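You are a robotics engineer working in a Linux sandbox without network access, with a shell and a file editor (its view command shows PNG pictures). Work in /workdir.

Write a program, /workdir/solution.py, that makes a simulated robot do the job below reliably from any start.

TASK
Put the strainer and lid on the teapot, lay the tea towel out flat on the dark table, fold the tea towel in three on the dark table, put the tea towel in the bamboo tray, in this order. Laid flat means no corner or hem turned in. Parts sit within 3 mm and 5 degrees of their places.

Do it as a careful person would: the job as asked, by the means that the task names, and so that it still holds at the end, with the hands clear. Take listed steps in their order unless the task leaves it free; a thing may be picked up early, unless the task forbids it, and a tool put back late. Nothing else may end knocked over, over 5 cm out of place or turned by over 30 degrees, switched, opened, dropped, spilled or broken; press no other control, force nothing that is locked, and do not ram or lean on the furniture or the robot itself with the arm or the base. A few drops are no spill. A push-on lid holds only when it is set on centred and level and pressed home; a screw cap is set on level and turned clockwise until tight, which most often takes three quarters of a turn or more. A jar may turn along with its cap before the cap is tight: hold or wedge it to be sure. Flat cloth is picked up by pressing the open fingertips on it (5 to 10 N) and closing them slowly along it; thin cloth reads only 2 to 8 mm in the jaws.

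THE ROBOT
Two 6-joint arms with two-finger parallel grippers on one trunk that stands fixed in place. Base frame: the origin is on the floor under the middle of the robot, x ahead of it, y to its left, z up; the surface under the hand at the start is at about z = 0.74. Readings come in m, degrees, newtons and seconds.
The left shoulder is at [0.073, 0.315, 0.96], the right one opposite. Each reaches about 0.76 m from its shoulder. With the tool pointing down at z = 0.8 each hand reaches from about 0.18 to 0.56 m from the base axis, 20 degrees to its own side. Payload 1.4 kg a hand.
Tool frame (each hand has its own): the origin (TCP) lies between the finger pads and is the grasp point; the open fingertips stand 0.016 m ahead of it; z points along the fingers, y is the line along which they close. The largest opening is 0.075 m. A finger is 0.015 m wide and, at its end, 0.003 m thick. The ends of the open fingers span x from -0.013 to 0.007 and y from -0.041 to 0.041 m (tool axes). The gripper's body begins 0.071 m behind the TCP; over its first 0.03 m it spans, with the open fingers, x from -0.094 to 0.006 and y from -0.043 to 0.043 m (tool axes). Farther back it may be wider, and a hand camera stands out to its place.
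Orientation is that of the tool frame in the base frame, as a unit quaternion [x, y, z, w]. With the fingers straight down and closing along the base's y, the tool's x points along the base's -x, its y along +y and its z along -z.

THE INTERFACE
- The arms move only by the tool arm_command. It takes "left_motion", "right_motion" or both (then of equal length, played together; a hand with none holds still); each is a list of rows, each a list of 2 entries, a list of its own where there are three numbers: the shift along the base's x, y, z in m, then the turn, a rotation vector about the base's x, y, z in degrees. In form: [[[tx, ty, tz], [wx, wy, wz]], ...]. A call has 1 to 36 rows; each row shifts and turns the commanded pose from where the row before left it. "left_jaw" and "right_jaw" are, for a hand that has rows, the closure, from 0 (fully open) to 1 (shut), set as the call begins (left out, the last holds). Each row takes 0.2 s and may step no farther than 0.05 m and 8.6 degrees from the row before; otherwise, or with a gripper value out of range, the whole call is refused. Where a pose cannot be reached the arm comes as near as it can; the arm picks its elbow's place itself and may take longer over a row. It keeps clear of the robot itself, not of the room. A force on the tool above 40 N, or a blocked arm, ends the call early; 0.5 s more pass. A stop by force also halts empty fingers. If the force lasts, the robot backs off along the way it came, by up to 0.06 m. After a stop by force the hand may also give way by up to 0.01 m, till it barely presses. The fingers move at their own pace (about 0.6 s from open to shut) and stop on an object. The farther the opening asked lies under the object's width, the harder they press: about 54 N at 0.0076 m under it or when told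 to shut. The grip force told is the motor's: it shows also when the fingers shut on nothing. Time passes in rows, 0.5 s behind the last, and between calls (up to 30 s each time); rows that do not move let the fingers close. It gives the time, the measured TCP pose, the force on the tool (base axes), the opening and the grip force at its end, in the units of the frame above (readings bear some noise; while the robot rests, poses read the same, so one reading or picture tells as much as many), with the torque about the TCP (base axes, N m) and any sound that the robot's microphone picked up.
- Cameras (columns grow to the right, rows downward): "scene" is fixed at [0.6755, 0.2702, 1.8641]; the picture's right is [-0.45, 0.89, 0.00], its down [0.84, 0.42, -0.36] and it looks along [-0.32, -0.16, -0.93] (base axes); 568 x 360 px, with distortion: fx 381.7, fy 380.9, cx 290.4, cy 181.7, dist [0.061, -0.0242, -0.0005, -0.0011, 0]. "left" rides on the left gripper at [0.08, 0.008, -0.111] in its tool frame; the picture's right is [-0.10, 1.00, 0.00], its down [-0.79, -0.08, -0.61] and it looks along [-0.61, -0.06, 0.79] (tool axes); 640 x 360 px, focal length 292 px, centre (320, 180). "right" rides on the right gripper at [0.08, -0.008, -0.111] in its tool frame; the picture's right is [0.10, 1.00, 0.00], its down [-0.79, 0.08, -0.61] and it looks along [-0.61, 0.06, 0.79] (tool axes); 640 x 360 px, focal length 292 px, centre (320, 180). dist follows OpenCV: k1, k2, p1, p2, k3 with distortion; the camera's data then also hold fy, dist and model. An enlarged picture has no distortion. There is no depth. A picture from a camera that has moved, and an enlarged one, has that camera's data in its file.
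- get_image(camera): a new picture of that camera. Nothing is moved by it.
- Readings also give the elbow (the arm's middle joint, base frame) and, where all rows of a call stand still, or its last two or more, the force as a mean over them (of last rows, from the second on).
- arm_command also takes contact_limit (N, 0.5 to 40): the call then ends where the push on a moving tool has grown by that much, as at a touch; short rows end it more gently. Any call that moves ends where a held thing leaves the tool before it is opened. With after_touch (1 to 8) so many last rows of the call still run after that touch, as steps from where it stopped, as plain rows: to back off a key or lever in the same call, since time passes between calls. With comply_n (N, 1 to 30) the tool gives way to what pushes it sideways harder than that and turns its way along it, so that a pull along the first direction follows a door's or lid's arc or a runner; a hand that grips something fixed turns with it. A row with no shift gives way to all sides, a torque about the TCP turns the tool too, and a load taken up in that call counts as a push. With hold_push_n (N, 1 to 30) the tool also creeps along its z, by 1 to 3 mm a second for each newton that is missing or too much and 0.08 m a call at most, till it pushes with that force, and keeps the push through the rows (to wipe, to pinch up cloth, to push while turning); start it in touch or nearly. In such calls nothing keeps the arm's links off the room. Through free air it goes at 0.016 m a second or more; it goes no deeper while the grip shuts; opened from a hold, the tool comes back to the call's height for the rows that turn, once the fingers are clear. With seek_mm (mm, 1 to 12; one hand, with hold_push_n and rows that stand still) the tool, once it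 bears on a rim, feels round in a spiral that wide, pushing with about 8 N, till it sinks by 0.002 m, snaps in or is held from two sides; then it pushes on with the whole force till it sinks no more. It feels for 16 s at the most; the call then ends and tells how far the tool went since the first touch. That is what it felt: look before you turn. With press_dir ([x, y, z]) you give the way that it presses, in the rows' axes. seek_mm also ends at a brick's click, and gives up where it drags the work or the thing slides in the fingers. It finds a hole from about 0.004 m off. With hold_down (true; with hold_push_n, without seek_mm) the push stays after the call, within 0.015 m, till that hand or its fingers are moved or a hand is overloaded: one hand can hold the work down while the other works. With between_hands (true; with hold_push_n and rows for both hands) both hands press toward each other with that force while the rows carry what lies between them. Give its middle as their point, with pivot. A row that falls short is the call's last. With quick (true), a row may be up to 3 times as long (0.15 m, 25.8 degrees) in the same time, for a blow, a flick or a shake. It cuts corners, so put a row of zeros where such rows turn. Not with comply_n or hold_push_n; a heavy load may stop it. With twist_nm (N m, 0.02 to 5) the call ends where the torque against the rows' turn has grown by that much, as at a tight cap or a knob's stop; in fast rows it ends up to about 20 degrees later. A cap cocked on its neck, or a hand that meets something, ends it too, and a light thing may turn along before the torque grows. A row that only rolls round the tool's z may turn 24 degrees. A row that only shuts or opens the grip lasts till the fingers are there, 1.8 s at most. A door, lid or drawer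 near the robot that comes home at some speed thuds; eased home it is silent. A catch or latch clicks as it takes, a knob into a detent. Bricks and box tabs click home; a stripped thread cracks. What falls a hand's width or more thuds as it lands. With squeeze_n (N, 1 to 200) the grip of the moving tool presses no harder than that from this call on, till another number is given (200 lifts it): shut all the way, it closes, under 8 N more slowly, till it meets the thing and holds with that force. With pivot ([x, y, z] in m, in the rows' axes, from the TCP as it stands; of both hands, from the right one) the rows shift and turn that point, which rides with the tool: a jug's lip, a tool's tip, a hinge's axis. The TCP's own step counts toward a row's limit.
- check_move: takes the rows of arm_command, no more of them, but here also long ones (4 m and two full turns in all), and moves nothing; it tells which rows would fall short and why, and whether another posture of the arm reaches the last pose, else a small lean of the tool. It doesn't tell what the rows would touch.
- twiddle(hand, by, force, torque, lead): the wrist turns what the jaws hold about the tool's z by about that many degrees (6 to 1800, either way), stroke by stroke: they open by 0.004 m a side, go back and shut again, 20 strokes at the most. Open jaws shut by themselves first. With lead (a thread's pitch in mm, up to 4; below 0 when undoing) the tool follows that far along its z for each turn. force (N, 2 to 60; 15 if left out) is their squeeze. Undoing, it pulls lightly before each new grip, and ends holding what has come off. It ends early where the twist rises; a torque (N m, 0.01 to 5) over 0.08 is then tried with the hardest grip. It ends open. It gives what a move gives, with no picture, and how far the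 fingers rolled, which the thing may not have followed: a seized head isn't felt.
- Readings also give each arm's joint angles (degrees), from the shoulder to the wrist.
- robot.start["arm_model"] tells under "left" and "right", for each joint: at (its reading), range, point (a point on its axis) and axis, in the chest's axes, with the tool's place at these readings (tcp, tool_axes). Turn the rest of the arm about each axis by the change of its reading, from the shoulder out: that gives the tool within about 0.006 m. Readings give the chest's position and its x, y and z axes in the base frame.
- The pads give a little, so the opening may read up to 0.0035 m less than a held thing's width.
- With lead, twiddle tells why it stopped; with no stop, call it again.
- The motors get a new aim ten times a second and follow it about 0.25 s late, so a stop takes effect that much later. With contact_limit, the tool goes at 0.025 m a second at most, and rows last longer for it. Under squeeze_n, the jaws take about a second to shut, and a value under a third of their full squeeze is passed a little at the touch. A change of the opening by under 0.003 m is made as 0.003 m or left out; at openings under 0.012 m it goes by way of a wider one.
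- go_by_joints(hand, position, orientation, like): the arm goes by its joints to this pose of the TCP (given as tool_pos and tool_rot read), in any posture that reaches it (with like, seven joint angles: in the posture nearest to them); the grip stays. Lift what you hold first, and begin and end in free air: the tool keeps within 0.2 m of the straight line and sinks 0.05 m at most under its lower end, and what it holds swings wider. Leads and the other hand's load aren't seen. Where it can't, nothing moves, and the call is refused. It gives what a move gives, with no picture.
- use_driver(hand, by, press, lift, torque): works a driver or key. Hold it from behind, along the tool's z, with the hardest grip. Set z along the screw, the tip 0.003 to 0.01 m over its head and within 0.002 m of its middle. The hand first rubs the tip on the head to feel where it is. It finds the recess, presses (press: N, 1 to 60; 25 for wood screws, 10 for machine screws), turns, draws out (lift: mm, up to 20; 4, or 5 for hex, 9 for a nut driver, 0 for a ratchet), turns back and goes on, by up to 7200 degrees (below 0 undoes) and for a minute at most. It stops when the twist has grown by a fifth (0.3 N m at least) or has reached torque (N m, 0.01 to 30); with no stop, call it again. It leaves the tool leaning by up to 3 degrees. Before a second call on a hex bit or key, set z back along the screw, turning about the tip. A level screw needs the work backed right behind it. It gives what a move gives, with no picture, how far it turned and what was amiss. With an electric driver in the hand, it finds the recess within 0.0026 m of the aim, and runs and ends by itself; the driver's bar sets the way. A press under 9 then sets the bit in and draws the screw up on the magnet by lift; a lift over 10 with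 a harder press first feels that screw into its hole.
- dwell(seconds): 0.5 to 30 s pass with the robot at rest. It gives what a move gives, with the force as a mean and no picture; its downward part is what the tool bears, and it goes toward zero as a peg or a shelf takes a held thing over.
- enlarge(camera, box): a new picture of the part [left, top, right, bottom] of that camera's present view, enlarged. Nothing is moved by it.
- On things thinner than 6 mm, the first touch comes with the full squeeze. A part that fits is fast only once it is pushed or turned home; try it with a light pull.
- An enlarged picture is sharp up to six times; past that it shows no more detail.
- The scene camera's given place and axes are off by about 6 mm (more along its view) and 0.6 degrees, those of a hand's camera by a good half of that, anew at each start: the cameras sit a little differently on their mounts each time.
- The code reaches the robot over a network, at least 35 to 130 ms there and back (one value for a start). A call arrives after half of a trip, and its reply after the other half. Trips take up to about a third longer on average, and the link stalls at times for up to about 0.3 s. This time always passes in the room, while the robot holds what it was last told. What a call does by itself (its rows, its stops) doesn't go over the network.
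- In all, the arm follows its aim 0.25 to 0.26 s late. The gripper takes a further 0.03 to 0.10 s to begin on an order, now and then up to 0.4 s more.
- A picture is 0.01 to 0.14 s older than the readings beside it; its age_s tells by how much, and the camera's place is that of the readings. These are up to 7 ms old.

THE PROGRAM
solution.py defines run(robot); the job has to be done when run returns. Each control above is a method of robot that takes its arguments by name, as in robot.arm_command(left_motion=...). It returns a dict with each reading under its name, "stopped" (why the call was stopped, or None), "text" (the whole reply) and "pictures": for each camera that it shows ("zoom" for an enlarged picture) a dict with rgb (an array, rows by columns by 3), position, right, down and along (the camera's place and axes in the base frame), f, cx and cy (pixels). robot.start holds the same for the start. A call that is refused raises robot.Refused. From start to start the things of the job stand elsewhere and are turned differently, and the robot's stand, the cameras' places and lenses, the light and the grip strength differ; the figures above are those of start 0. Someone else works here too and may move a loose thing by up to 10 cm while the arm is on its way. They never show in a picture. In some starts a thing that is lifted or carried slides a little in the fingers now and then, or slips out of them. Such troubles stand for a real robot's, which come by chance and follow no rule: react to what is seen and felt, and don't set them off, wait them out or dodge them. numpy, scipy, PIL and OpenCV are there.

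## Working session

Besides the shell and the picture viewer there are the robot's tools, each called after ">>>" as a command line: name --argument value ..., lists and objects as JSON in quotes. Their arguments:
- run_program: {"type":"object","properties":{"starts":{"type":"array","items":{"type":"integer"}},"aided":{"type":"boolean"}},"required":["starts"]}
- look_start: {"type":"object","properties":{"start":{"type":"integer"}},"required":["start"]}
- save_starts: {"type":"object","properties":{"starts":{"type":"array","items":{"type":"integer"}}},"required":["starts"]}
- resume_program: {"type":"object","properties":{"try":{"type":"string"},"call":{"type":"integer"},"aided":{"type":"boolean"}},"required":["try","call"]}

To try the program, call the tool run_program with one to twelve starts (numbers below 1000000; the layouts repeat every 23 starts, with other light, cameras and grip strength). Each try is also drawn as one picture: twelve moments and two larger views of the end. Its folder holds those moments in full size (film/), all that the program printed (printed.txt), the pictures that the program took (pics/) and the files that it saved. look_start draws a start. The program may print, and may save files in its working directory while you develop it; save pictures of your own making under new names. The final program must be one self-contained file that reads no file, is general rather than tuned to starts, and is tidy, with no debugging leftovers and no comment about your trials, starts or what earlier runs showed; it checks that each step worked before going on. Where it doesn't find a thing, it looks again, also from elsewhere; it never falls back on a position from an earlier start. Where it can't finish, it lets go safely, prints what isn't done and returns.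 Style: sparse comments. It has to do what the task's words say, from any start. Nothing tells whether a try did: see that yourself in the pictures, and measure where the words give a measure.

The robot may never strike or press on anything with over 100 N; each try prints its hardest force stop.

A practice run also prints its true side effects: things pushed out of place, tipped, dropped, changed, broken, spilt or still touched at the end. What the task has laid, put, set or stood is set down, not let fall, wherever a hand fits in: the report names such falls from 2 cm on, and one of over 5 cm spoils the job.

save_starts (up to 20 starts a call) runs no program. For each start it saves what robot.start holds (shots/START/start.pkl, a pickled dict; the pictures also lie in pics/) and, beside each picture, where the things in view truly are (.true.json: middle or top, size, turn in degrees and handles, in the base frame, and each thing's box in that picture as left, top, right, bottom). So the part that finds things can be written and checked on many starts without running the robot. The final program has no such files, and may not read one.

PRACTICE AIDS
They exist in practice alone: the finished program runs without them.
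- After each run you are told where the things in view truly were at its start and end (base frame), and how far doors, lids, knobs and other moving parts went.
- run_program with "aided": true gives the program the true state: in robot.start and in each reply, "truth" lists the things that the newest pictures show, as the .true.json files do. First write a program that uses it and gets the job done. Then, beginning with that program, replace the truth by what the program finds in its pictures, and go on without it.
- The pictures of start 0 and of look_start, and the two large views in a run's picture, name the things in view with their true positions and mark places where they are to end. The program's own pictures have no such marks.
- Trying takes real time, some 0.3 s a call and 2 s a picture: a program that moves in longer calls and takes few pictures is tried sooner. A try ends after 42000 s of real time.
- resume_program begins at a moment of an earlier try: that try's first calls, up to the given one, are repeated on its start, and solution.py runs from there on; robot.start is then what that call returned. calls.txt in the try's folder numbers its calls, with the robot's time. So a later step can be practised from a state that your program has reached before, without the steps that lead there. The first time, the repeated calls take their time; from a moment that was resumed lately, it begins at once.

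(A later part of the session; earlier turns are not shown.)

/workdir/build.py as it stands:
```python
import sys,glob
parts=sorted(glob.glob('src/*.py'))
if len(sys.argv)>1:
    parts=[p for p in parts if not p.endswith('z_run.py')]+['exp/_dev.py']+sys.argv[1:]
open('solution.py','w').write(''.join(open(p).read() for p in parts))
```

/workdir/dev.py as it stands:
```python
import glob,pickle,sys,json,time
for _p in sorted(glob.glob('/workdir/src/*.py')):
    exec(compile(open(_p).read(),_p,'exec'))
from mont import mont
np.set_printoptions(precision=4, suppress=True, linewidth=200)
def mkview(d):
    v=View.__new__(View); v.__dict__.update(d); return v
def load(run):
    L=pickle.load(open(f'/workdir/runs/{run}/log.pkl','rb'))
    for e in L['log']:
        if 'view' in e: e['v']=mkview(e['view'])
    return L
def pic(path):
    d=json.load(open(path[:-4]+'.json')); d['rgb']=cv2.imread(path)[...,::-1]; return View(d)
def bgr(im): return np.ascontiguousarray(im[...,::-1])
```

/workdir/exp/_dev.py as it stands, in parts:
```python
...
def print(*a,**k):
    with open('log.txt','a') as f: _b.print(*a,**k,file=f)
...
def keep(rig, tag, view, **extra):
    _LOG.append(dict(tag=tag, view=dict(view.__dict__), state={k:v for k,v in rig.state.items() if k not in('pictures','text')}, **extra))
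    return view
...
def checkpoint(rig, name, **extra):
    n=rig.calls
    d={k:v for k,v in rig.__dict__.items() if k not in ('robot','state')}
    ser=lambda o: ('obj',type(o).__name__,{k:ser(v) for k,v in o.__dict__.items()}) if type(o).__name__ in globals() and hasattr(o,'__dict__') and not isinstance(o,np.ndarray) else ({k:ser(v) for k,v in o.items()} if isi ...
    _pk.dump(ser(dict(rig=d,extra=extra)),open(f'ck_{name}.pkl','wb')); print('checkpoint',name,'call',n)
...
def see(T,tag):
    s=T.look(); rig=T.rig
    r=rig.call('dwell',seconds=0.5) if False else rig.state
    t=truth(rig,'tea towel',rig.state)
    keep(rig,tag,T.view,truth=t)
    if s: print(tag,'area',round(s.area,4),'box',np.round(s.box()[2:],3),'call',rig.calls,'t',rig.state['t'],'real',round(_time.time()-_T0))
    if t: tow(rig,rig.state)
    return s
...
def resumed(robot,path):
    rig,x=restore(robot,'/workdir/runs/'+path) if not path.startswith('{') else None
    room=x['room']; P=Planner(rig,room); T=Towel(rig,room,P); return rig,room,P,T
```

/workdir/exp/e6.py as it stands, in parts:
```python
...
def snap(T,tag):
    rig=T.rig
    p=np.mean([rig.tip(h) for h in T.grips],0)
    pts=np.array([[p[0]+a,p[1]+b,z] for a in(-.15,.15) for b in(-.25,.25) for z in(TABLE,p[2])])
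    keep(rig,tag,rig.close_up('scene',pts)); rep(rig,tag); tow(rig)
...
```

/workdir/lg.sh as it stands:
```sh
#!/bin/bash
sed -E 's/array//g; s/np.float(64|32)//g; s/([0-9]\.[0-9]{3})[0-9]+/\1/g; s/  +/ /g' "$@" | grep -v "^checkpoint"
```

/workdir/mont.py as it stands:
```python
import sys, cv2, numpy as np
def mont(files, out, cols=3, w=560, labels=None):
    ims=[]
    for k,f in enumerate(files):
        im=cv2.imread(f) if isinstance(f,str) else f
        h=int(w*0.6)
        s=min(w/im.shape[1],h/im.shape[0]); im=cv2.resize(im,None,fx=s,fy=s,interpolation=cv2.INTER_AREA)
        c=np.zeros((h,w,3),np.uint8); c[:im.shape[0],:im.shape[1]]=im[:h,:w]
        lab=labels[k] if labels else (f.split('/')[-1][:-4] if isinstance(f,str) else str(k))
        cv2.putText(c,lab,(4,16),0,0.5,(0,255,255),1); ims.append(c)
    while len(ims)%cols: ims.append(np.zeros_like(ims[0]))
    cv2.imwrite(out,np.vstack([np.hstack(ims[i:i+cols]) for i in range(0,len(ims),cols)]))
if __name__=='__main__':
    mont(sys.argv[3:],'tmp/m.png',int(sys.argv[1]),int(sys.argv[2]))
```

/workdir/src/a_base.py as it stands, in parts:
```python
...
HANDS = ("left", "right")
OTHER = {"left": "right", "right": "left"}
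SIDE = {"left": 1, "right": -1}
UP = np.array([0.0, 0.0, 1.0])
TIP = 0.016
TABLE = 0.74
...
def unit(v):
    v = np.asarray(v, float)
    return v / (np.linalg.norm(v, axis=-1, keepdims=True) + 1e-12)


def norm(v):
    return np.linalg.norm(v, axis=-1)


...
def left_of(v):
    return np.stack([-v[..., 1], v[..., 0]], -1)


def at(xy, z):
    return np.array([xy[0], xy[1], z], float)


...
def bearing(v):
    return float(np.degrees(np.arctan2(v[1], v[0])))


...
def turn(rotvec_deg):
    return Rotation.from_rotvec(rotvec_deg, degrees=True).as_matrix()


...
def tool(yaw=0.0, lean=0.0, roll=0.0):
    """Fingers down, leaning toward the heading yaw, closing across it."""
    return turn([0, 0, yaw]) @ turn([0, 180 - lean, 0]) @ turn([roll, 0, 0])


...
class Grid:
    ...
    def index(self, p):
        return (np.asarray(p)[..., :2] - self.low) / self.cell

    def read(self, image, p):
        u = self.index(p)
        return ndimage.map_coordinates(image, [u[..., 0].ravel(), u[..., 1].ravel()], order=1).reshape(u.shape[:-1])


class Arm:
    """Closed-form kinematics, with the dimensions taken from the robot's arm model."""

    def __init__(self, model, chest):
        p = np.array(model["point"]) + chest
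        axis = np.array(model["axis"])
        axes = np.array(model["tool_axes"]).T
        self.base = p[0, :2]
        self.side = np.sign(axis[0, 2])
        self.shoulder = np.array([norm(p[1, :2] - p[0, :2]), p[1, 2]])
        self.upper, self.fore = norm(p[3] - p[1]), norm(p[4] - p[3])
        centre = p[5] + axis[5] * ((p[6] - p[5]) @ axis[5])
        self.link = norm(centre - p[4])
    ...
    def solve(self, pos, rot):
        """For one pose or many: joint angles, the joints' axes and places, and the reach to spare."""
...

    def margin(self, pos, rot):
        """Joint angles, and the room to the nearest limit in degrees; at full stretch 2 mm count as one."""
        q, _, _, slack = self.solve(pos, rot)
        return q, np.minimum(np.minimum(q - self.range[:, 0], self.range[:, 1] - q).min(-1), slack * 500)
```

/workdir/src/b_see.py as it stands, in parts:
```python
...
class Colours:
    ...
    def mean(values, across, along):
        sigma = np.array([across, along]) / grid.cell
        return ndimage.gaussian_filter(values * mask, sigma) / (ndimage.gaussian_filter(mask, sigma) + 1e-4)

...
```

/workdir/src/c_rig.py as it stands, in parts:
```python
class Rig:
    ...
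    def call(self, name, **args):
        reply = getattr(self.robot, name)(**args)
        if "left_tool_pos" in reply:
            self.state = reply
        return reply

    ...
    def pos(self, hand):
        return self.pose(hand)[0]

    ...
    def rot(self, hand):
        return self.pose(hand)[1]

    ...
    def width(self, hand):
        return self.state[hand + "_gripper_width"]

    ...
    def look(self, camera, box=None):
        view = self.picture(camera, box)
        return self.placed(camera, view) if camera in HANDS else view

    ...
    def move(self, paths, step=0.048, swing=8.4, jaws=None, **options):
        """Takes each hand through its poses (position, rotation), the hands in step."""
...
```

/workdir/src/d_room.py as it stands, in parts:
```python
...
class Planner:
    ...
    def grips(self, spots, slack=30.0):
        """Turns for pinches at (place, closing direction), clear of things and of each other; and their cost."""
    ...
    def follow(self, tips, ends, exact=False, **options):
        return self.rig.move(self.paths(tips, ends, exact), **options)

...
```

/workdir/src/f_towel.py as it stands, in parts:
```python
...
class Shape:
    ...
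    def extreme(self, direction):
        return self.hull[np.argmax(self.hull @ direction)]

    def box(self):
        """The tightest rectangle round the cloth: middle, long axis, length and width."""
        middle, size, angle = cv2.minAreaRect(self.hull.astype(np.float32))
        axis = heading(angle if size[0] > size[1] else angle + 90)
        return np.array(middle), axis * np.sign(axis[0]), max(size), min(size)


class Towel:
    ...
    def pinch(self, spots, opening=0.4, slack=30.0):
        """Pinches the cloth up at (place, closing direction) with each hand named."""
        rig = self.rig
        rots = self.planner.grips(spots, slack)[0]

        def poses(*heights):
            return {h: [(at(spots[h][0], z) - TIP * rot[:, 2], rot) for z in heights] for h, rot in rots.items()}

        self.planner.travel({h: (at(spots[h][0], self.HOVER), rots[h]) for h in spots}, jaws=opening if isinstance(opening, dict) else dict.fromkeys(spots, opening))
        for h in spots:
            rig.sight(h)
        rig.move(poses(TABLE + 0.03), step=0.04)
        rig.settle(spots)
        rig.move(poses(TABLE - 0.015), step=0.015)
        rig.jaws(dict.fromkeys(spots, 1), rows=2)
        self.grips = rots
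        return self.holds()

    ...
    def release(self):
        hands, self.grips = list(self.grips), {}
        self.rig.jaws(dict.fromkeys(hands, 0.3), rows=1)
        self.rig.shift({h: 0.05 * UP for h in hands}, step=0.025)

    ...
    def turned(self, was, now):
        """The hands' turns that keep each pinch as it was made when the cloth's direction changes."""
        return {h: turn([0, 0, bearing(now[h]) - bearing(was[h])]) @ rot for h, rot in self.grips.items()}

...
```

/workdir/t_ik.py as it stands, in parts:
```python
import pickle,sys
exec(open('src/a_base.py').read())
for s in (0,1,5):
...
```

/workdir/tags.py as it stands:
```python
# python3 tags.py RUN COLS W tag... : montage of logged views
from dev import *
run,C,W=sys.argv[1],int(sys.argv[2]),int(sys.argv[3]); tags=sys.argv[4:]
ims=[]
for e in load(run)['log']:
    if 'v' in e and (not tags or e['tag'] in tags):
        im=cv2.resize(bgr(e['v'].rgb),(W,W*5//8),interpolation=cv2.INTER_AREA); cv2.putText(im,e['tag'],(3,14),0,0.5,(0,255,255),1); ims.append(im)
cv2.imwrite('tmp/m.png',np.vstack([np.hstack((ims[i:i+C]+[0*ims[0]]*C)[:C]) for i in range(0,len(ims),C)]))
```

```bash
cd /workdir && cat > t17.py <<'E'
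from dev import *
import re
start=pickle.load(open('shots/0/start.pkl','rb'))
A=Arm(start['arm_model']['right'],np.array(start['chest position']))
o=pickle.load(open('runs/014_start0/probe.pkl','rb'))
D=[]; why=collections.Counter(); J=[]
for p,R,t in o:
    m=re.findall(r'\(row (\d+): ([^;]*); short by ([\d.]+)',t)
    if not m: D.append((p-[.18,0,0],R,0)); why['free']+=1; continue
    k,w,s=min((int(a),b,float(c)) for a,b,c in m); why[w[:28]+(' early' if k<=7 else '')]+=1
    if 'body' in w and k>7: D.append((p-[.006*(k-6.5),0,0],R,1))
    elif k>8:
        D.append((p-[.006*(k-7),0,0],R,0)); J.append((w[:14],A.margin(p-[.006*(k-6),0,0],R)))
print(why)
for w in set(j[0] for j in J): print(w,np.percentile([j[1][1] for j in J if j[0]==w],[0,50,90,100]).round(1))
P=np.array([d[0] for d in D]); R=np.array([d[1] for d in D]); hit=np.array([d[2] for d in D])>0
cam=P+R@np.array([.08,0,-.111]); body=P+R@np.array([-.085,0,-.085]); w=A.solve(P,R)[2][:,4]
X=np.c_[P,cam,body,w]
print('tcp, cam, body, wrist')
idx=np.nonzero(hit)[0]
for i in idx[::max(1,len(idx)//30)]: print(X[i].round(2))
# fit: spheres vs box
def dbox(c,b): return norm(np.maximum(np.c_[c[:,0]-b[0],abs(c[:,1])-b[1],c[:,2]-b[2],b[3]-c[:,2]],0))
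v0=np.array([.13,.4,.87,.8, .08,0,-.111,.03, -.07,0,-.09,.04, -.044,0,-.13,.04, 0,0,-.03,.03])
def gaps(v): return np.stack([dbox(P+R@s[:3],v[:4])-s[3] for s in v[4:].reshape(-1,4)],1)
def res(v):
    g=gaps(v).min(1); return np.r_[np.where(hit,g,np.minimum(g,0)),(v-v0)*.05]
rng=np.random.default_rng(0)
f=min((optimize.least_squares(res,v0+rng.normal(0,.015,v0.size),loss='soft_l1',f_scale=.004,max_nfev=60) for _ in range(12)),key=lambda f:f.cost)
print(f.x.reshape(-1,4).round(3)); print(np.percentile(f.fun[:len(D)],[0,2,10,50,90,98,100]).round(3), collections.Counter(gaps(f.x).argmin(1)[hit].tolist()))
E
python3 t17.py
```

```text
Counter({'the arm would meet the robot': 591, 'free': 102, 'joint 6 at its end (1 is at ': 7})
joint 6 at its [-2.7 -2.3 -1.3 -0.4]
tcp, cam, body, wrist
[ 0.16 -0.32  0.93  0.17 -0.32  1.07  0.16 -0.44  0.95  0.16 -0.46  1.04]
[ 0.21 -0.31  0.76  0.15 -0.36  0.87  0.27 -0.26  0.84  0.24 -0.28  0.92]
[ 0.18  0.01  0.86  0.11 -0.01  0.98  0.26  0.03  0.94  0.23  0.02  1.02]
[0.17 0.09 0.76 0.13 0.1  0.89 0.27 0.05 0.81 0.26 0.06 0.9 ]
[ 0.19 -0.24  0.86  0.15 -0.22  0.99  0.28 -0.29  0.92  0.26 -0.28  1.01]
[ 0.28 -0.23  0.76  0.18 -0.22  0.85  0.35 -0.24  0.85  0.3  -0.23  0.93]
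[ 0.27 -0.22  0.76  0.32 -0.27  0.87  0.21 -0.15  0.83  0.23 -0.18  0.92]
[ 0.23 -0.24  0.76  0.25 -0.36  0.81  0.23 -0.21  0.87  0.24 -0.28  0.92]
[ 0.23 -0.45  0.8   0.22 -0.47  0.94  0.24 -0.34  0.84  0.24 -0.34  0.93]
[0.17 0.04 0.76 0.09 0.03 0.87 0.26 0.04 0.84 0.21 0.04 0.92]
[ 0.23 -0.08  0.8   0.22 -0.13  0.93  0.23  0.03  0.86  0.23  0.01  0.95]
[ 0.21 -0.26  0.8   0.15 -0.21  0.91  0.27 -0.32  0.88  0.24 -0.29  0.97]
[0.18 0.07 0.86 0.11 0.04 0.97 0.26 0.1  0.94 0.22 0.08 1.03]
[ 0.23 -0.17  0.76  0.23 -0.13  0.89  0.22 -0.27  0.81  0.22 -0.26  0.9 ]
[ 0.21 -0.2   0.76  0.15 -0.15  0.87  0.27 -0.26  0.84  0.24 -0.23  0.92]
[ 0.21 -0.    0.76  0.16 -0.07  0.87  0.27  0.06  0.84  0.24  0.03  0.92]
[ 0.2  -0.24  0.76  0.12 -0.27  0.87  0.28 -0.21  0.84  0.24 -0.23  0.92]
[ 0.19 -0.01  0.76  0.12 -0.05  0.87  0.27  0.02  0.84  0.23  0.    0.92]
[ 0.23 -0.2   0.76  0.17 -0.28  0.85  0.27 -0.15  0.86  0.23 -0.2   0.93]
[ 0.2  -0.2   0.76  0.12 -0.22  0.87  0.28 -0.18  0.84  0.24 -0.19  0.92]
[ 0.23 -0.36  0.76  0.14 -0.45  0.8   0.24 -0.35  0.87  0.19 -0.41  0.92]
[ 0.23 -0.3   0.76  0.23 -0.22  0.87  0.22 -0.38  0.84  0.22 -0.34  0.92]
[ 0.2  -0.4   0.86  0.18 -0.42  0.99  0.28 -0.32  0.9   0.28 -0.32  0.99]
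[ 0.21 -0.15  0.8   0.16 -0.21  0.91  0.27 -0.09  0.88  0.24 -0.12  0.97]
[ 0.24 -0.2   0.76  0.26 -0.27  0.87  0.22 -0.11  0.84  0.23 -0.15  0.92]
[ 0.21  0.03  0.76  0.16 -0.01  0.88  0.27  0.1   0.83  0.25  0.08  0.91]
[ 0.27 -0.    0.76  0.33 -0.05  0.87  0.21  0.06  0.84  0.24  0.03  0.92]
[ 0.24 -0.38  0.76  0.26 -0.45  0.87  0.22 -0.29  0.84  0.23 -0.33  0.92]
[ 0.19 -0.04  0.76  0.12 -0.08  0.87  0.27 -0.01  0.84  0.23 -0.03  0.92]
[ 0.2   0.02  0.8   0.2   0.02  0.94  0.27 -0.07  0.82  0.28 -0.08  0.91]
[ 0.24 -0.25  0.76  0.3  -0.35  0.83  0.22 -0.21  0.87  0.25 -0.27  0.93]
[ 0.23 -0.38  0.76  0.23 -0.3   0.87  0.22 -0.46  0.84  0.22 -0.42  0.92]
[[ 0.217  0.453  0.94   0.781]
 [ 0.073 -0.004 -0.088  0.   ]
 [-0.045  0.041 -0.083  0.   ]
 [-0.044 -0.009 -0.13   0.   ]
 [ 0.002  0.01  -0.01   0.   ]]
[-0. -0. -0. -0. -0.  0.  0.] Counter({3: 206, 0: 191, 1: 159, 2: 35})
```

```bash
cd /workdir && cat >> t17.py <<'E'
print('-----')
q,ax,pl,_=A.solve(P,R)
l=unit(pl[:,4]-pl[:,3]); f_=unit(pl[:,3]-pl[:,2])
M=[np.stack([np.cross(ax[:,3],f_),ax[:,3],f_],-1),np.stack([ax[:,4],np.cross(l,ax[:,4]),l],-1),np.stack([ax[:,4],np.cross(R[:,:,2],ax[:,4]),R[:,:,2]],-1),R]
O=[pl[:,3],pl[:,4],pl[:,4],P]
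link=[0,1,2,2,3,3,3]
def sd(c,b):
    d=np.c_[c[:,0]-.13,abs(c[:,1])-b[0],c[:,2]-b[1],b[2]-c[:,2]]
    return norm(np.maximum(d,0))+np.minimum(d.max(1),0)
v0=np.r_[.42,.9,.85,np.array([[0,0,0,.05],[0,0,0,.06],[.04,0,0,.05],[-.04,0,0,.05],[.08,0,-.11,.03],[-.06,0,-.09,.05],[0,0,-.04,.04]]).ravel()]
def gaps(v): return np.stack([sd(O[k]+M[k]@s[:3],v[:3])-s[3] for k,s in zip(link,v[3:].reshape(-1,4))],1)
def res(v):
    g=gaps(v).min(1); return np.r_[np.where(hit,g,np.minimum(g,0)),(v-v0)*.05]
f=min((optimize.least_squares(res,v0+rng.normal(0,.015,v0.size),loss='soft_l1',f_scale=.004,max_nfev=60) for _ in range(16)),key=lambda f:f.cost)
print(f.x[:3].round(3)); print(f.x[3:].reshape(-1,4).round(3)); print(np.percentile(f.fun[:len(D)],[0,2,10,50,90,98,100]).round(3), collections.Counter(gaps(f.x).argmin(1)[hit].tolist()))
E
python3 t17.py | sed -n '/-----/,$p'
```

```text
-----
[0.42  0.386 1.428]
[[ 0.    -0.     0.     0.05 ]
 [-0.     0.    -0.     0.06 ]
 [ 0.04   0.     0.     0.05 ]
 [-0.125 -0.031  0.005  0.737]
 [ 0.105  0.027 -0.086  0.738]
 [-0.06  -0.    -0.09   0.05 ]
 [-0.006  0.002 -0.026  0.741]]
[-0.002 -0.001 -0.001 -0.     0.001  0.004  0.008] Counter({3: 367, 6: 131, 4: 93})
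```

```bash
cd /workdir && python3 - <<'E'
s=open('t17.py').read()
s=s[:s.index("v0=np.array([.13")].replace("for i in idx[::max(1,len(idx)//30)]: print(X[i].round(2))\n","")+'''
q,ax,pl,_=A.solve(P,R)
l=unit(pl[:,4]-pl[:,3]); f_=unit(pl[:,3]-pl[:,2])
M=[np.stack([np.cross(ax[:,3],f_),ax[:,3],f_],-1),np.stack([ax[:,4],np.cross(l,ax[:,4]),l],-1),np.stack([ax[:,4],np.cross(R[:,:,2],ax[:,4]),R[:,:,2]],-1),R]
O=[pl[:,3],pl[:,4],pl[:,4],P]
link=[1,2,2,3,3,3,3]
def sd(c,b):
    d=np.c_[c[:,0]-b[0],abs(c[:,1])-b[1],c[:,2]-b[2],b[3]-c[:,2]]
    return norm(np.maximum(d,0))+np.minimum(d.max(1),0)
v0=np.r_[.13,.45,.92,.8,np.array([[0,0,0,.05],[.04,0,0,.05],[-.04,0,0,.05],[.08,0,-.11,.03],[-.06,0,-.09,.04],[0,0,-.02,.03],[0,0,-.08,.04]]).ravel()]
lo=np.r_[.1,.35,.85,.5,np.tile([-.15,-.1,-.2,.01],7)]; hi=np.r_[.2,.7,1.05,.9,np.tile([.15,.1,.1,.09],7)]
def gaps(v): return np.stack([sd(O[k]+M[k]@s[:3],v[:4])-s[3] for k,s in zip(link,v[4:].reshape(-1,4))],1)
def res(v):
    g=gaps(v).min(1); return np.r_[np.where(hit,g,np.minimum(g,0)),(v-v0)*.1]
rng=np.random.default_rng(0)
f=min((optimize.least_squares(res,np.clip(v0+rng.normal(0,.02,v0.size),lo+1e-3,hi-1e-3),bounds=(lo,hi),loss='soft_l1',f_scale=.004,max_nfev=60) for _ in range(16)),key=lambda f:f.cost)
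print(f.x.reshape(-1,4).round(3)); print(np.percentile(f.fun[:len(D)],[0,2,10,50,90,98,100]).round(3), collections.Counter(gaps(f.x).argmin(1)[hit].tolist()))
k=gaps(f.x).argmin(1)
for j in set(k[hit]):
    i=np.nonzero(hit&(k==j))[0]; print(j,X[i[::max(1,len(i)//4)]].round(2))
'''
open('t17.py','w').write(s)
E
python3 t17.py
```

```text
Counter({'the arm would meet the robot': 591, 'free': 102, 'joint 6 at its end (1 is at ': 7})
joint 6 at its [-2.7 -2.3 -1.3 -0.4]
tcp, cam, body, wrist
[[ 0.2    0.453  0.85   0.9  ]
 [-0.001  0.    -0.003  0.037]
 [ 0.045 -0.011  0.023  0.045]
 [-0.08  -0.03   0.034  0.04 ]
 [ 0.026  0.004 -0.102  0.042]
 [-0.066  0.001 -0.087  0.048]
 [ 0.017  0.008 -0.054  0.046]
 [ 0.     0.002  0.02   0.06 ]]
[-0.007 -0.004 -0.002  0.     0.001  0.006  0.022] Counter({2: 188, 3: 155, 6: 135, 5: 77, 4: 32, 1: 2, 0: 2})
0 [[ 0.25 -0.19  0.76  0.26 -0.2   0.89  0.2  -0.08  0.79  0.2  -0.08  0.88]
 [ 0.24 -0.29  0.76  0.24 -0.29  0.89  0.21 -0.17  0.77  0.2  -0.16  0.86]]
1 [[ 0.29 -0.11  0.8   0.29 -0.12  0.94  0.21 -0.02  0.83  0.2  -0.02  0.92]
 [ 0.27 -0.25  0.76  0.28 -0.27  0.89  0.19 -0.17  0.8   0.19 -0.17  0.89]]
2 [[ 0.26  0.09  0.76  0.18  0.01  0.84  0.29  0.13  0.86  0.25  0.09  0.93]
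 [ 0.27 -0.37  0.76  0.18 -0.33  0.85  0.33 -0.41  0.85  0.28 -0.38  0.93]
 [ 0.22 -0.23  0.76  0.2  -0.16  0.87  0.25 -0.31  0.83  0.24 -0.28  0.92]
 [ 0.24 -0.27  0.76  0.17 -0.32  0.86  0.3  -0.22  0.85  0.26 -0.25  0.93]]
3 [[ 0.21 -0.48  0.76  0.21 -0.51  0.89  0.24 -0.37  0.8   0.24 -0.38  0.89]
 [ 0.2   0.01  0.76  0.13  0.06  0.87  0.27 -0.03  0.84  0.24 -0.01  0.92]
 [ 0.19 -0.22  0.76  0.15 -0.24  0.88  0.28 -0.16  0.81  0.26 -0.17  0.9 ]
 [ 0.17  0.1   0.76  0.09  0.09  0.87  0.26  0.1   0.84  0.21  0.1   0.92]
 [ 0.21 -0.06  0.76  0.2  -0.08  0.89  0.26  0.04  0.8   0.26  0.04  0.89]]
4 [[ 0.23 -0.37  0.8   0.21 -0.29  0.91  0.24 -0.45  0.88  0.23 -0.41  0.97]
 [ 0.23 -0.02  0.8   0.22 -0.1   0.91  0.23  0.07  0.88  0.23  0.03  0.97]
 [ 0.24 -0.23  0.76  0.29 -0.34  0.82  0.23 -0.19  0.87  0.25 -0.26  0.93]
 [ 0.25 -0.02  0.8   0.27 -0.09  0.91  0.22  0.07  0.88  0.24  0.03  0.97]]
5 [[ 0.21 -0.12  0.8   0.16 -0.06  0.91  0.26 -0.19  0.89  0.23 -0.15  0.97]
 [ 0.18 -0.17  0.8   0.13 -0.17  0.93  0.28 -0.19  0.86  0.27 -0.19  0.95]
 [ 0.2  -0.23  0.8   0.13 -0.18  0.91  0.27 -0.27  0.89  0.23 -0.25  0.97]
 [ 0.19 -0.42  0.8   0.15 -0.35  0.91  0.23 -0.5   0.88  0.21 -0.46  0.97]
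 [ 0.2   0.03  0.8   0.14  0.08  0.91  0.27 -0.02  0.89  0.24  0.    0.97]]
6 [[ 0.16 -0.32  0.93  0.17 -0.32  1.07  0.16 -0.44  0.95  0.16 -0.46  1.04]
 [ 0.23 -0.31  0.86  0.14 -0.31  0.96  0.31 -0.3   0.95  0.26 -0.31  1.03]
 [ 0.2  -0.36  0.86  0.18 -0.27  0.96  0.21 -0.43  0.96  0.2  -0.38  1.03]
 [ 0.21 -0.2   0.86  0.23 -0.26  0.98  0.18 -0.11  0.93  0.19 -0.13  1.02]
 [ 0.2  -0.34  0.86  0.16 -0.27  0.97  0.24 -0.42  0.94  0.22 -0.38  1.03]]
```

```bash
cd /workdir && python3 - <<'E'
s=open('t17.py').read()
s=s[:s.index("link=[1,2,2")]+'''
def sd(c,b):
    d=np.stack([c[...,0]-b[0],abs(c[...,1])-.46,c[...,2]-b[1],b[2]-c[...,2]],-1)
    return norm(np.maximum(d,0))+np.minimum(d.max(-1),0)
B=np.array([[x, y, -0.082, 0.012] for x in (-0.085, -0.044, -0.003) for y in (-0.04, 0.04)]+ [[-0.02, y, -0.035, 0.012] for y in (-0.025, 0.025)]+ [[-0.044, 0, z, 0.04] for z in (-0.125, -0.175)])
def gaps(v,use):
    c=[P[:,None]+B[:,:3]@np.swapaxes(R,1,2)]; r=list(B[:,3])
    c+=[(P+R[:,:,2]*v[6])[:,None]]; r+=[v[7]]
    if use: c+=[(pl[:,4]+ax[:,4]*v[3]+R[:,:,2]*v[4])[:,None]]; r+=[v[5]]
    return sd(np.concatenate(c,1),v[:3])-r
for use in (0,1):
    v0=np.array([.19,.88,.84,-.08,.03,.04,0,.03])
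    def res(v):
        g=gaps(v,use).min(1); return np.r_[np.where(hit,g,np.minimum(g,0)),(v-v0)*.1]
    f=optimize.least_squares(res,v0,loss='soft_l1',f_scale=.004)
    print(f.x.round(3),np.percentile(f.fun[:len(D)],[0,2,10,50,90,98,100]).round(3), collections.Counter(gaps(f.x,use).argmin(1)[hit].tolist()))
'''
open('t18.py','w').write(s)
E
python3 t18.py | tail -2
```

```text
[ 0.238  0.825  0.84  -0.08   0.03   0.04   0.063  0.042] [-0.029 -0.013 -0.002  0.     0.001  0.012  0.039] Counter({10: 136, 3: 96, 2: 76, 6: 61, 4: 59, 5: 56, 7: 42, 8: 38, 1: 15, 0: 12})
[ 0.228  0.826  0.841 -0.086  0.023  0.045 -0.003  0.038] [-0.029 -0.01  -0.001  0.     0.001  0.069  0.069] Counter({10: 166, 3: 102, 2: 75, 4: 56, 5: 46, 6: 41, 7: 35, 8: 32, 11: 26, 1: 9, 0: 3})
```

```bash
cd /workdir && python3 - <<'E'
s=open('t17.py').read()
s=s[:s.index("link=[1,2,2")]+'''
back=pl[:,4]-.08*ax[:,4]+.03*R[:,:,2]
for z in (.756,.8,.86,.93):
    i=hit&(abs(P[:,2]-z)<.01)
    F=np.c_[P[:,0],pl[:,4,0],back[:,0],(P-.08*R[:,:,2]+.04*R[:,:,1])[:,0],(P-.08*R[:,:,2]-.04*R[:,:,1])[:,0]][i]
    F=np.c_[F[:,:3],F[:,3:].min(1)]
    best=min((np.percentile(m,100)-np.percentile(m,10),o) for o in itertools.product(np.arange(-.05,.06,.01),[0],np.arange(0,.12,.01),np.arange(-.02,.08,.01)) for m in [(F+o).min(1)])
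    m=(F+best[1]).min(1); print(z,i.sum(),np.round(best[1],2),np.percentile(m,[0,10,50,90,100]).round(3))
'''
open('t18.py','w').write(s)
E
python3 t18.py | tail -4
```

```text
0.756 342 [0.05 0.   0.08 0.06] [0.157 0.217 0.237 0.256 0.296]
0.8 113 [0.05 0.   0.08 0.05] [0.179 0.216 0.23  0.244 0.261]
0.86 104 [-0.05  0.    0.02  0.01] [0.109 0.129 0.151 0.157 0.181]
0.93 32 [-0.04  0.    0.04  0.  ] [0.113 0.119 0.131 0.147 0.167]
```

```bash
cd /workdir
python3 - <<'E'
p='src/a_base.py'; s=open(p).read()
a=s.index('    def margin(')
s=s[:a]+'''    def margin(self, pos, rot):
        """Joint angles, the room to the nearest limit in degrees (2 mm count as one), and the wrist's foremost x."""
        q, axes, places, slack = self.solve(pos, rot)
        heel = places[..., 4, :] - 0.08 * axes[..., 4, :] + 0.03 * rot[..., 2]
        front = np.min([pos[..., 0] + 0.05, places[..., 4, 0], heel[..., 0] + 0.08], 0)
        slack = np.minimum(slack, 0.018 + front - np.interp(pos[..., 2], [0.8, 0.88], [0.27, 0.2]))
        return q, np.minimum(np.minimum(q - self.range[:, 0], self.range[:, 1] - q).min(-1), slack * 500)

    def give(self, pos, rot, force):
        """How far the soft joints let the fingertips yield to a force on them."""
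        _, axes, places, _ = self.solve(pos, rot)
        lever = np.cross(axes, pos + TIP * rot[:, 2] - places)
        return lever.T @ (lever @ force / self.STIFFNESS)
'''
s=s.replace("and the wrist's foremost x.","").replace('''Joint angles, the room to the nearest limit in degrees (2 mm count as one), """''','''Joint angles, and the room to the nearest joint limit, full stretch or the trunk; 2 mm count as a degree."""''')
s=s.replace('''taken from the robot's arm model."""
''','''taken from the robot's arm model."""

    STIFFNESS = np.array([80, 80, 80, 20, 20, 20])
''')
open(p,'w').write(s)
p='src/f_towel.py'; s=open(p).read()
s=s.replace('''        rig.move(poses(TABLE - 0.015), step=0.015)
''','''        pressed = {h: [(pos - rig.arms[h].give(pos, rot, 6 * UP), rot)] for h, [(pos, rot)] in poses(TABLE - 0.004).items()}
        rig.move({h: poses(TABLE)[h] + pressed[h] for h in spots}, step=0.018)
''')
open(p,'w').write(s)
E
grep -n "def margin" -A2 src/a_base.py; python3 - <<'E'
from dev import *
start=pickle.load(open('shots/0/start.pkl','rb'))
A=Arm(start['arm_model']['right'],np.array(start['chest position']))
for p,y,l in (((.27,-.12),0,0),((.45,-.1),0,0),((.62,-.07),50,32)):
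    print(A.give(at(p,.756),tool(y,l),6*UP))
E
python3 build.py exp/e10.py && python3 t15.py 011_start9 s4 2>&1 | grep -E "margin|Error|Trace" | ./lg.sh | cut -c1-200
```

```text
181:    def margin(self, pos, rot):
182-        """Joint angles, and the room to the nearest joint limit, full stretch or the trunk; 2 mm count as a degree."""
183-        q, axes, places, slack = self.solve(pos, rot)
[0.0038 0.0044 0.0066]
[0.0077 0.0047 0.0164]
[0.0211 0.0091 0.0372]
left 18 [0.652 0.121 0.866] [ 0.57 0.06 -0.82] margin -2.9
left 3 [0.651 0.121 0.776] [ 0.57 0.06 -0.82] margin 0.6
```

```bash
cd /workdir && sed -i 's/poses(TABLE - 0.004)/poses(TABLE - 0.006)/' src/f_towel.py && python3 build.py exp/e10.py
```

```text
(no output)
```

>>> resume_program --try "runs/011_start9" --call 210 --aided true

```text
start 9: the program ran to its end; ended at 361 s after 55 calls; force stops 0; side effects: none; picture: runs/015_start9/film.png
truly, at the start (base frame, m): teapot middle [0.554, 0.346, 0.778], turned -81.0 degrees; tea strainer middle [0.321, 0.429, 0.77], turned -38.0 degrees; teapot lid middle [0.366, 0.245, 0.757], turned -143.0 degrees; tea towel middle [0.456, -0.075, 0.761], its own corners [[0.382, 0.016, 0.741], [0.395, -0.081, 0.741], [0.566, -0.156, 0.744], [0.476, -0.155, 0.765]], 19% lying open; dark table top [0.535, 0.0, 0.74], turned -90.0 degrees; towel tray top [0.46, -0.36, 0.746], turned -90.0 degrees; bamboo tray middle [0.46, -0.36, 0.751], turned -90.0 degrees
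truly, at the end (base frame, m): teapot middle [0.554, 0.346, 0.778], turned -81.0 degrees; tea strainer middle [0.321, 0.429, 0.77], turned -38.0 degrees; teapot lid middle [0.366, 0.245, 0.757], turned -143.0 degrees; tea towel middle [0.466, -0.344, 0.765], its own corners [[0.416, -0.307, 0.75], [0.48, -0.383, 0.752], [0.554, -0.344, 0.757], [0.414, -0.322, 0.747]], 18% lying open; dark table top [0.535, 0.0, 0.74], turned -90.0 degrees; towel tray top [0.46, -0.36, 0.746], turned -90.0 degrees; bamboo tray middle [0.46, -0.36, 0.751], turned -90.0 degrees
```

```bash
cd /workdir && ./lg.sh runs/015_start9/log.txt | cut -c1-200; grep -E "STOP|!!" runs/015_start9/moves.txt | cut -c1-400; python3 tags.py 015_start9 4 400
```

```text
s0 area 0.121 box [0.426 0.307] call 3 t 298.3 real 1909
 towel [[0.637, -0.162, 0.744], [0.672, 0.13, 0.741], [0.268, 0.173, 0.756], [0.231, -0.103, 0.74]] open 0.97 top 0.756 sides [0.294 0.407 0.279 0.41 ] diag [0.499 0.499]
pinch True [0.001, 0.001]
held area 0.110 box [0.42 0.333] call 12 t 308.6 real 1989
 towel [[0.53, -0.141, 0.744], [0.562, 0.15, 0.741], [0.222, 0.171, 0.868], [0.188, -0.094, 0.843]] open 0.86 top 0.868 sides [0.293 0.364 0.268 0.359] diag [0.456 0.458]
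{'left': ([0.566, 0.142]), 'right': ([ 0.533, -0.151])}
[f1] t=311.1 real=2024 | l: [0.404 0.144 0.761] F=[-7. 2. 2.] w=1.7 gf=46.8 | r: [ 0.381 -0.118 0.769] F=[-4. 0. 2.] w=1.0 gf=50.9
 towel [[0.53, -0.141, 0.744], [0.563, 0.15, 0.741], [0.404, 0.155, 0.768], [0.373, -0.104, 0.744]] open 0.63 top 0.768 sides [0.293 0.161 0.262 0.161] diag [0.323 0.317]
s1 area 0.078 box [0.31 0.272] call 21 t 317.9 real 2083
 towel [[0.53, -0.141, 0.744], [0.563, 0.15, 0.741], [0.393, 0.165, 0.781], [0.389, -0.107, 0.75]] open 0.64 top 0.781 sides [0.293 0.175 0.274 0.145] diag [0.337 0.31 ]
{'left': ([0.567, 0.142]), 'right': ([ 0.532, -0.151])} {'left': ([0.301, 0.175]), 'right': ([ 0.289, -0.128])}
pinch False [0.0, 0.001]
[f2] t=330.1 real=2164 | l: [0.329 0.154 0.784] F=[ 1. -0. 3.] w=0.0 gf=30.5 | r: [ 0.301 -0.113 0.781] F=[ 4. 1. -1.] w=1.7 gf=51.3
 towel [[0.301, -0.1, 0.768], [0.517, 0.027, 0.741], [0.415, 0.151, 0.782], [0.383, -0.115, 0.748]] open 0.37 top 0.782 sides [0.252 0.166 0.27 0.086] diag [0.276 0.195]
s2 area 0.045 box [0.314 0.22 ] call 36 t 336.1 real 2193
 towel [[0.302, -0.128, 0.757], [0.517, 0.027, 0.741], [0.417, 0.15, 0.782], [0.384, -0.115, 0.746]] open 0.37 top 0.782 sides [0.266 0.164 0.269 0.084] diag [0.302 0.195]
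pinch True 0.009
85.0
[l1] t=347.7 real=2263 | r: [ 0.396 -0.005 0.794] F=[-6. -6. -1.] w=8.8 gf=37.6
 towel [[0.332, -0.13, 0.746], [0.462, 0.015, 0.741], [0.396, 0.152, 0.766], [0.401, -0.102, 0.755]] open 0.28 top 0.821 sides [0.195 0.154 0.254 0.075] diag [0.29 0.133]
[l2] t=349.1 real=2283 | r: [ 0.396 -0.004 0.863] F=[-2. -1. -3.] w=8.8 gf=37.8
 towel [[0.347, -0.06, 0.746], [0.408, 0.035, 0.76], [0.401, 0.116, 0.766], [0.403, -0.067, 0.788]] open 0.14 top 0.886 sides [0.114 0.082 0.184 0.07 ] diag [0.185 0.106]
[over] t=352.8 real=2359 | r: [ 0.463 -0.364 0.915] F=[2. 0. 0.] w=4.4 gf=51.2
 towel [[0.399, -0.337, 0.795], [0.492, -0.37, 0.815], [0.558, -0.359, 0.815], [0.392, -0.373, 0.839]] open 0.11 top 0.938 sides [0.101 0.067 0.168 0.057] diag [0.162 0.103]
[down] t=355.2 real=2404 | r: [ 0.467 -0.366 0.774] F=[-4. 0. 3.] w=4.4 gf=50.8
 towel [[0.42, -0.318, 0.749], [0.483, -0.377, 0.753], [0.555, -0.343, 0.756], [0.412, -0.333, 0.747]] open 0.16 top 0.803 sides [0.086 0.08 0.144 0.017] diag [0.137 0.084]
s3 area 0.021 box [0.206 0.135] call 55 t 360.5 real 2444
 towel [[0.416, -0.307, 0.75], [0.48, -0.383, 0.752], [0.554, -0.344, 0.757], [0.414, -0.322, 0.747]] open 0.18 top 0.807 sides [0.099 0.084 0.142 0.015] diag [0.143 0.09 ]
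8 n=3 dt=1.1 | l tip=[0.275 0.154 0.738] lag=[ -5.   5. -11.] z=[ 0. -0. -1.] F=[ 3.  0. 12.] w=41.1/0 | r tip=[ 0.246 -0.114  0.738] lag=[ -3.  -4. -10.] z=[-0. -0. -1.] F=[1. 0. 5.] w=41.5/0  !!right hand out of reach, approached as far as the arm can: row 3 (row 3: the arm would meet the robot's body; short by 0.009 m and 0.0 degrees)
```

View /workdir/tmp/m.png

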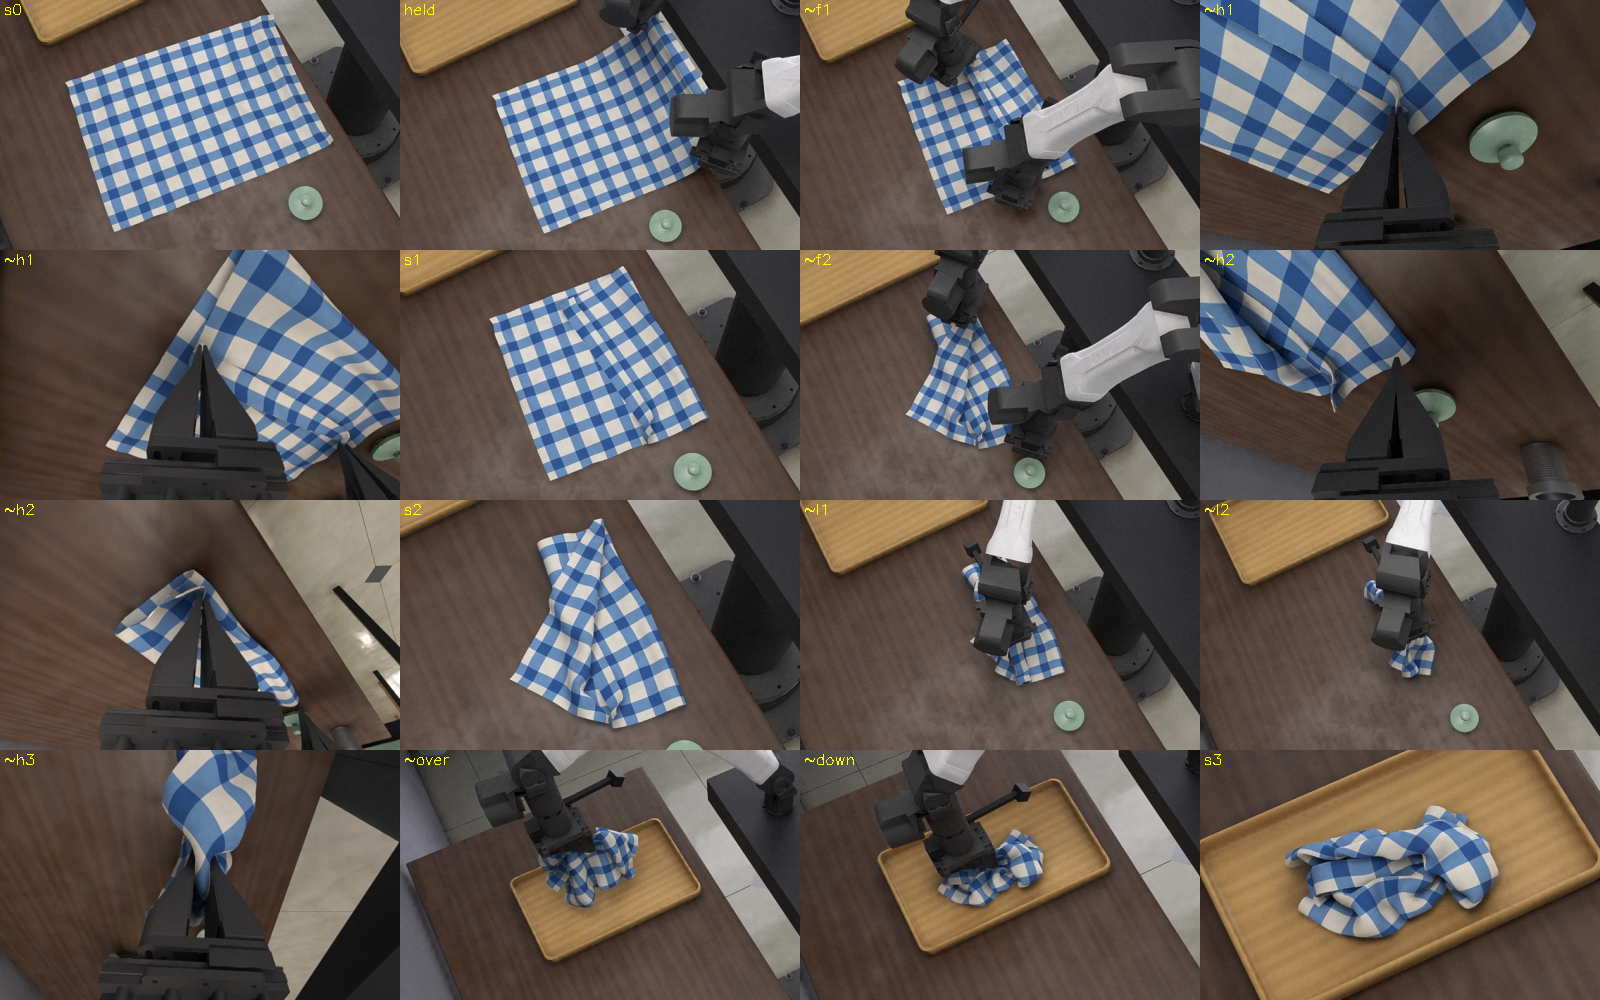

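```bash
cd /workdir
sed -E 's/ +/ /g' runs/015_start9/moves.txt | grep -E "^([4-9]|2[2-8]) " | cut -c1-230; ls runs/015_start9/pics | head -30 | tr '\n' ' '
```

```text
4 n=13 dt=3.5 | l tip=[0.275 0.153 0.862] lag=[ 0. 1. -3.] z=[ 0. -0. -1.] F=[0. 2. 2.] w=41.5/0 | r tip=[ 0.247 -0.115 0.864] lag=[-1. 0. -4.] z=[ 0. 0. -1.] F=[-2. -0. 2.] w=41.5/0 
7 n=3 dt=2.7 | l tip=[0.274 0.154 0.767] lag=[1. 1. 2.] z=[ 0. 0. -1.] F=[-3. 0. 2.] w=41.5/0 | r tip=[ 0.245 -0.113 0.769] lag=[ 1. -2. 1.] z=[ 0. 0. -1.] F=[-1. -3. 2.] w=41.5/0 
8 n=3 dt=1.1 | l tip=[0.275 0.154 0.738] lag=[ -5. 5. -11.] z=[ 0. -0. -1.] F=[ 3. 0. 12.] w=41.1/0 | r tip=[ 0.246 -0.114 0.738] lag=[ -3. -4. -10.] z=[-0. -0. -1.] F=[1. 0. 5.] w=41.5/0 !!right hand out of reach, approached as f
9 n=2 dt=1.4 | l tip=[0.283 0.147 0.739] lag=[-8. 7. 0.] z=[ 0. -0.1 -1. ] F=[ 0. -0. 10.] w=1.7/47 | r tip=[ 0.246 -0.114 0.737] lag=[-1. -1. 0.] z=[-0. -0. -1.] F=[-0. 0. 4.] w=1.0/52 
22 n=15 dt=4.2 | l tip=[0.555 0.133 0.861] lag=[ 1. -0. -2.] z=[ 0.3 0.2 -0.9] F=[ 3. -2. 3.] w=40.8/0 | r tip=[ 0.523 -0.14 0.857] lag=[ 2. -1. 3.] z=[ 0.1 0.1 -1. ] F=[-14. -6. -3.] w=40.8/0 
25 n=3 dt=2.4 | l tip=[0.55 0.134 0.765] lag=[ 6. -1. 4.] z=[ 0.3 0.2 -0.9] F=[-6. 3. 0.] w=40.8/0 | r tip=[ 0.523 -0.142 0.775] lag=[ 2. -0. -5.] z=[ 0.1 0.1 -1. ] F=[7. 3. 0.] w=40.8/0 
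26 n=4 dt=1.3 | l tip=[0.56 0.129 0.748] lag=[-20. 8. -38.] z=[ 0.3 0.2 -0.9] F=[ 9. -4. 9.] w=40.8/0 | r tip=[ 0.525 -0.144 0.739] lag=[-14. -2. -26.] z=[ 0.2 0.1 -1. ] F=[4. 1. 9.] w=40.8/0 
27 n=2 dt=1.2 | l tip=[0.559 0.133 0.747] lag=[-19. 4. -36.] z=[ 0.3 0.2 -0.9] F=[-2. 1. 10.] w=0.0/30 | r tip=[ 0.523 -0.138 0.739] lag=[-12. -7. -26.] z=[ 0.1 0.1 -1. ] F=[1. 1. 9.] w=1.7/51 
28 n=12 dt=3.1 | l tip=[0.332 0.154 0.769] lag=[-7. 1. -4.] z=[ 0.2 0. -1. ] F=[ 1. -0. 3.] w=0.0/30 | r tip=[ 0.302 -0.112 0.765] lag=[-6. -0. -1.] z=[ 0. 0.1 -1. ] F=[ 4. 1. -1.] w=1.7/51 
242_zoom.json 242_zoom.png 244_scene.json 244_scene.png 245_zoom.json 245_zoom.png 247_left.json 247_left.png 248_right.json 248_right.png 253_scene.json 253_scene.png 254_zoom.json 254_zoom.png 256_zoom.json 256_zoom.png 257_left.json 257_left.png 258_right.json 258_right.png 262_scene.json 262_scene.png 263_zoom.json 263_zoom.png 265_left.json 265_left.png 266_right.json 266_right.png 271_zoom.json 271_zoom.png 
```

```bash
cd /workdir && cat > exp/e12.py <<'E'
INS=.024
def bis(C,a):
    return {h:(C[h]+INS*unit(a+unit(C[OTHER[h]]-C[h])),left_of(unit(a+unit(C[OTHER[h]]-C[h])))) for h in HANDS}
def hands(rig,tag):
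    for h in HANDS: keep(rig,tag,rig.look(h))
@guarded
def run(robot):
    rig,room,P,T=resumed(robot,'011_start9/ck_s4.pkl'); o=INS*.707
    for k in range(3):
        s=see(T,'s0'); m,a,L,W=s.box(); b=left_of(a)
        C={h:s.extreme(-a+SIDE[h]*b) for h in HANDS}; sp=bis(C,a)
        ok=T.pinch(sp,.45,25); print('pinch',ok,[rig.width(h) for h in HANDS])
        if ok: break
        T.release()
    p={h:sp[h][0]-SIDE[h]*b*.004 for h in HANDS}
    back=(p['left'][0]+p['right'][0])/2-(room.near+.0)
    P.follow({h:[at(p[h],.79),at(p[h]-a*back,.88)] for h in HANDS},T.grips,step=.03)
    s=see(T,'held'); F={h:s.extreme(a+SIDE[h]*b) for h in HANDS}
    b=unit(F['left']-F['right']); a=-left_of(b); d=norm(p['left']-p['right'])
    mid=(F['left']+F['right'])/2-a*(.143+.012)
    g={h:mid+SIDE[h]*b*d/2 for h in HANDS}
    ends={h:turn(35*at(b,0))@T.grips[h] for h in HANDS}
    P.follow({h:[at(g[h]-a*.11,.86),at(g[h]-a*.04,.81),at(g[h],.76)] for h in HANDS},ends,step=.03)
    T.release()
    for k in range(3):
        s=see(T,'s1'); checkpoint(rig,'s1',room=room)
        F={h:s.extreme(a+SIDE[h]*b) for h in HANDS}; N={h:s.extreme(-a+SIDE[h]*b) for h in HANDS}
        sp=bis(F,-a)
        ok=T.pinch(sp,.45,25); print('pinch',ok,[rig.width(h) for h in HANDS])
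        if ok: break
        T.release()
    p={h:sp[h][0]-SIDE[h]*b*.004 for h in HANDS}
    D=np.mean([(F[h]-N[h])@a for h in HANDS])-o-.015
    ends={h:turn(-40*at(b,0))@T.grips[h] for h in HANDS}
    P.follow({h:[at(p[h]-a*D*u,z) for u,z in((.05,.785),(.25,.83),(.5,.85),(.8,.82),(1,.77))] for h in HANDS},ends,step=.03)
    T.snap('f2'); T.release()
    for k in range(3):
        s=see(T,'s2'); checkpoint(rig,'s2',room=room)
        m,a,L,W=s.box(); a=a*np.sign(a[1]); h='right'
        line=s.cells[abs((s.cells-m)@left_of(a))<.012]; end=m+a*((line-m)@a).min()
        ok=T.pinch({h:(end+a*.016,a)},0.35,10); print('pinch',ok,rig.width(h),bearing(-T.grips[h][:2,0]))
        if ok: break
        T.release()
    c,t,_=room.tray
    ends=T.turned({h:a},{h:t})
    P.follow({h:[at(end+a*.03,.82)]},T.grips,step=.03); T.snap('l1')
    P.follow({h:[at(end+a*.12,.97),at(end+a*.15,1.08)]},T.grips,step=.03); T.snap('l2'); keep(rig,'~h',rig.look(h))
    g=c-t*.13
    P.follow({h:[at(g+t*.31,1.06)]},ends,step=.03); rig.call('dwell',seconds=1); T.snap('over'); keep(rig,'~h',rig.look(h))
    P.follow({h:[at(g+t*u,.746+z) for u,z in((.24,.25),(.1,.08),(.03,.04),(0,.012))]},ends,step=.03); T.snap('down'); T.release()
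    s=see(T,'s3')
E
python3 build.py exp/e12.py && python3 t15.py 011_start9 s4 2>&1 | grep -E "margin|Error|Trace" | ./lg.sh | cut -c1-200
```

```text
left 18 [0.645 0.117 0.866] [ 0.57 0.01 -0.82] margin 1.4
right 18 [ 0.615 -0.136 0.878] [ 0.48 -0.15 -0.86] margin 2.7
right 20 [ 0.635 -0.015 0.878] [ 0.4 0.49 -0.77] margin -8.0
right 3 [ 0.634 -0.014 0.788] [ 0.4 0.49 -0.78] margin -4.6
right 5 [ 0.611 -0.025 0.708] [ 0.4 0.49 -0.78] margin 0.3
```

>>> resume_program --try "runs/011_start9" --call 210 --aided true

```text
start 9: the program ran to its end; ended at 411 s after 74 calls; force stops 0; side effects: none; picture: runs/016_start9/film.png
truly, at the start (base frame, m): teapot middle [0.554, 0.346, 0.778], turned -81.0 degrees; tea strainer middle [0.321, 0.429, 0.77], turned -38.0 degrees; teapot lid middle [0.366, 0.245, 0.757], turned -143.0 degrees; tea towel middle [0.456, -0.075, 0.761], its own corners [[0.382, 0.016, 0.741], [0.395, -0.081, 0.741], [0.566, -0.156, 0.744], [0.476, -0.155, 0.765]], 19% lying open; dark table top [0.535, 0.0, 0.74], turned -90.0 degrees; towel tray top [0.46, -0.36, 0.746], turned -90.0 degrees; bamboo tray middle [0.46, -0.36, 0.751], turned -90.0 degrees
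truly, at the end (base frame, m): teapot middle [0.554, 0.346, 0.778], turned -81.0 degrees; tea strainer middle [0.321, 0.429, 0.77], turned -38.0 degrees; teapot lid middle [0.366, 0.245, 0.757], turned -143.0 degrees; tea towel middle [0.502, -0.361, 0.758], its own corners [[0.316, -0.359, 0.769], [0.585, -0.349, 0.772], [0.614, -0.225, 0.779], [0.544, -0.438, 0.748]], 35% lying open; dark table top [0.535, 0.0, 0.74], turned -90.0 degrees; towel tray top [0.46, -0.36, 0.746], turned -90.0 degrees; bamboo tray middle [0.46, -0.36, 0.751], turned -90.0 degrees
```

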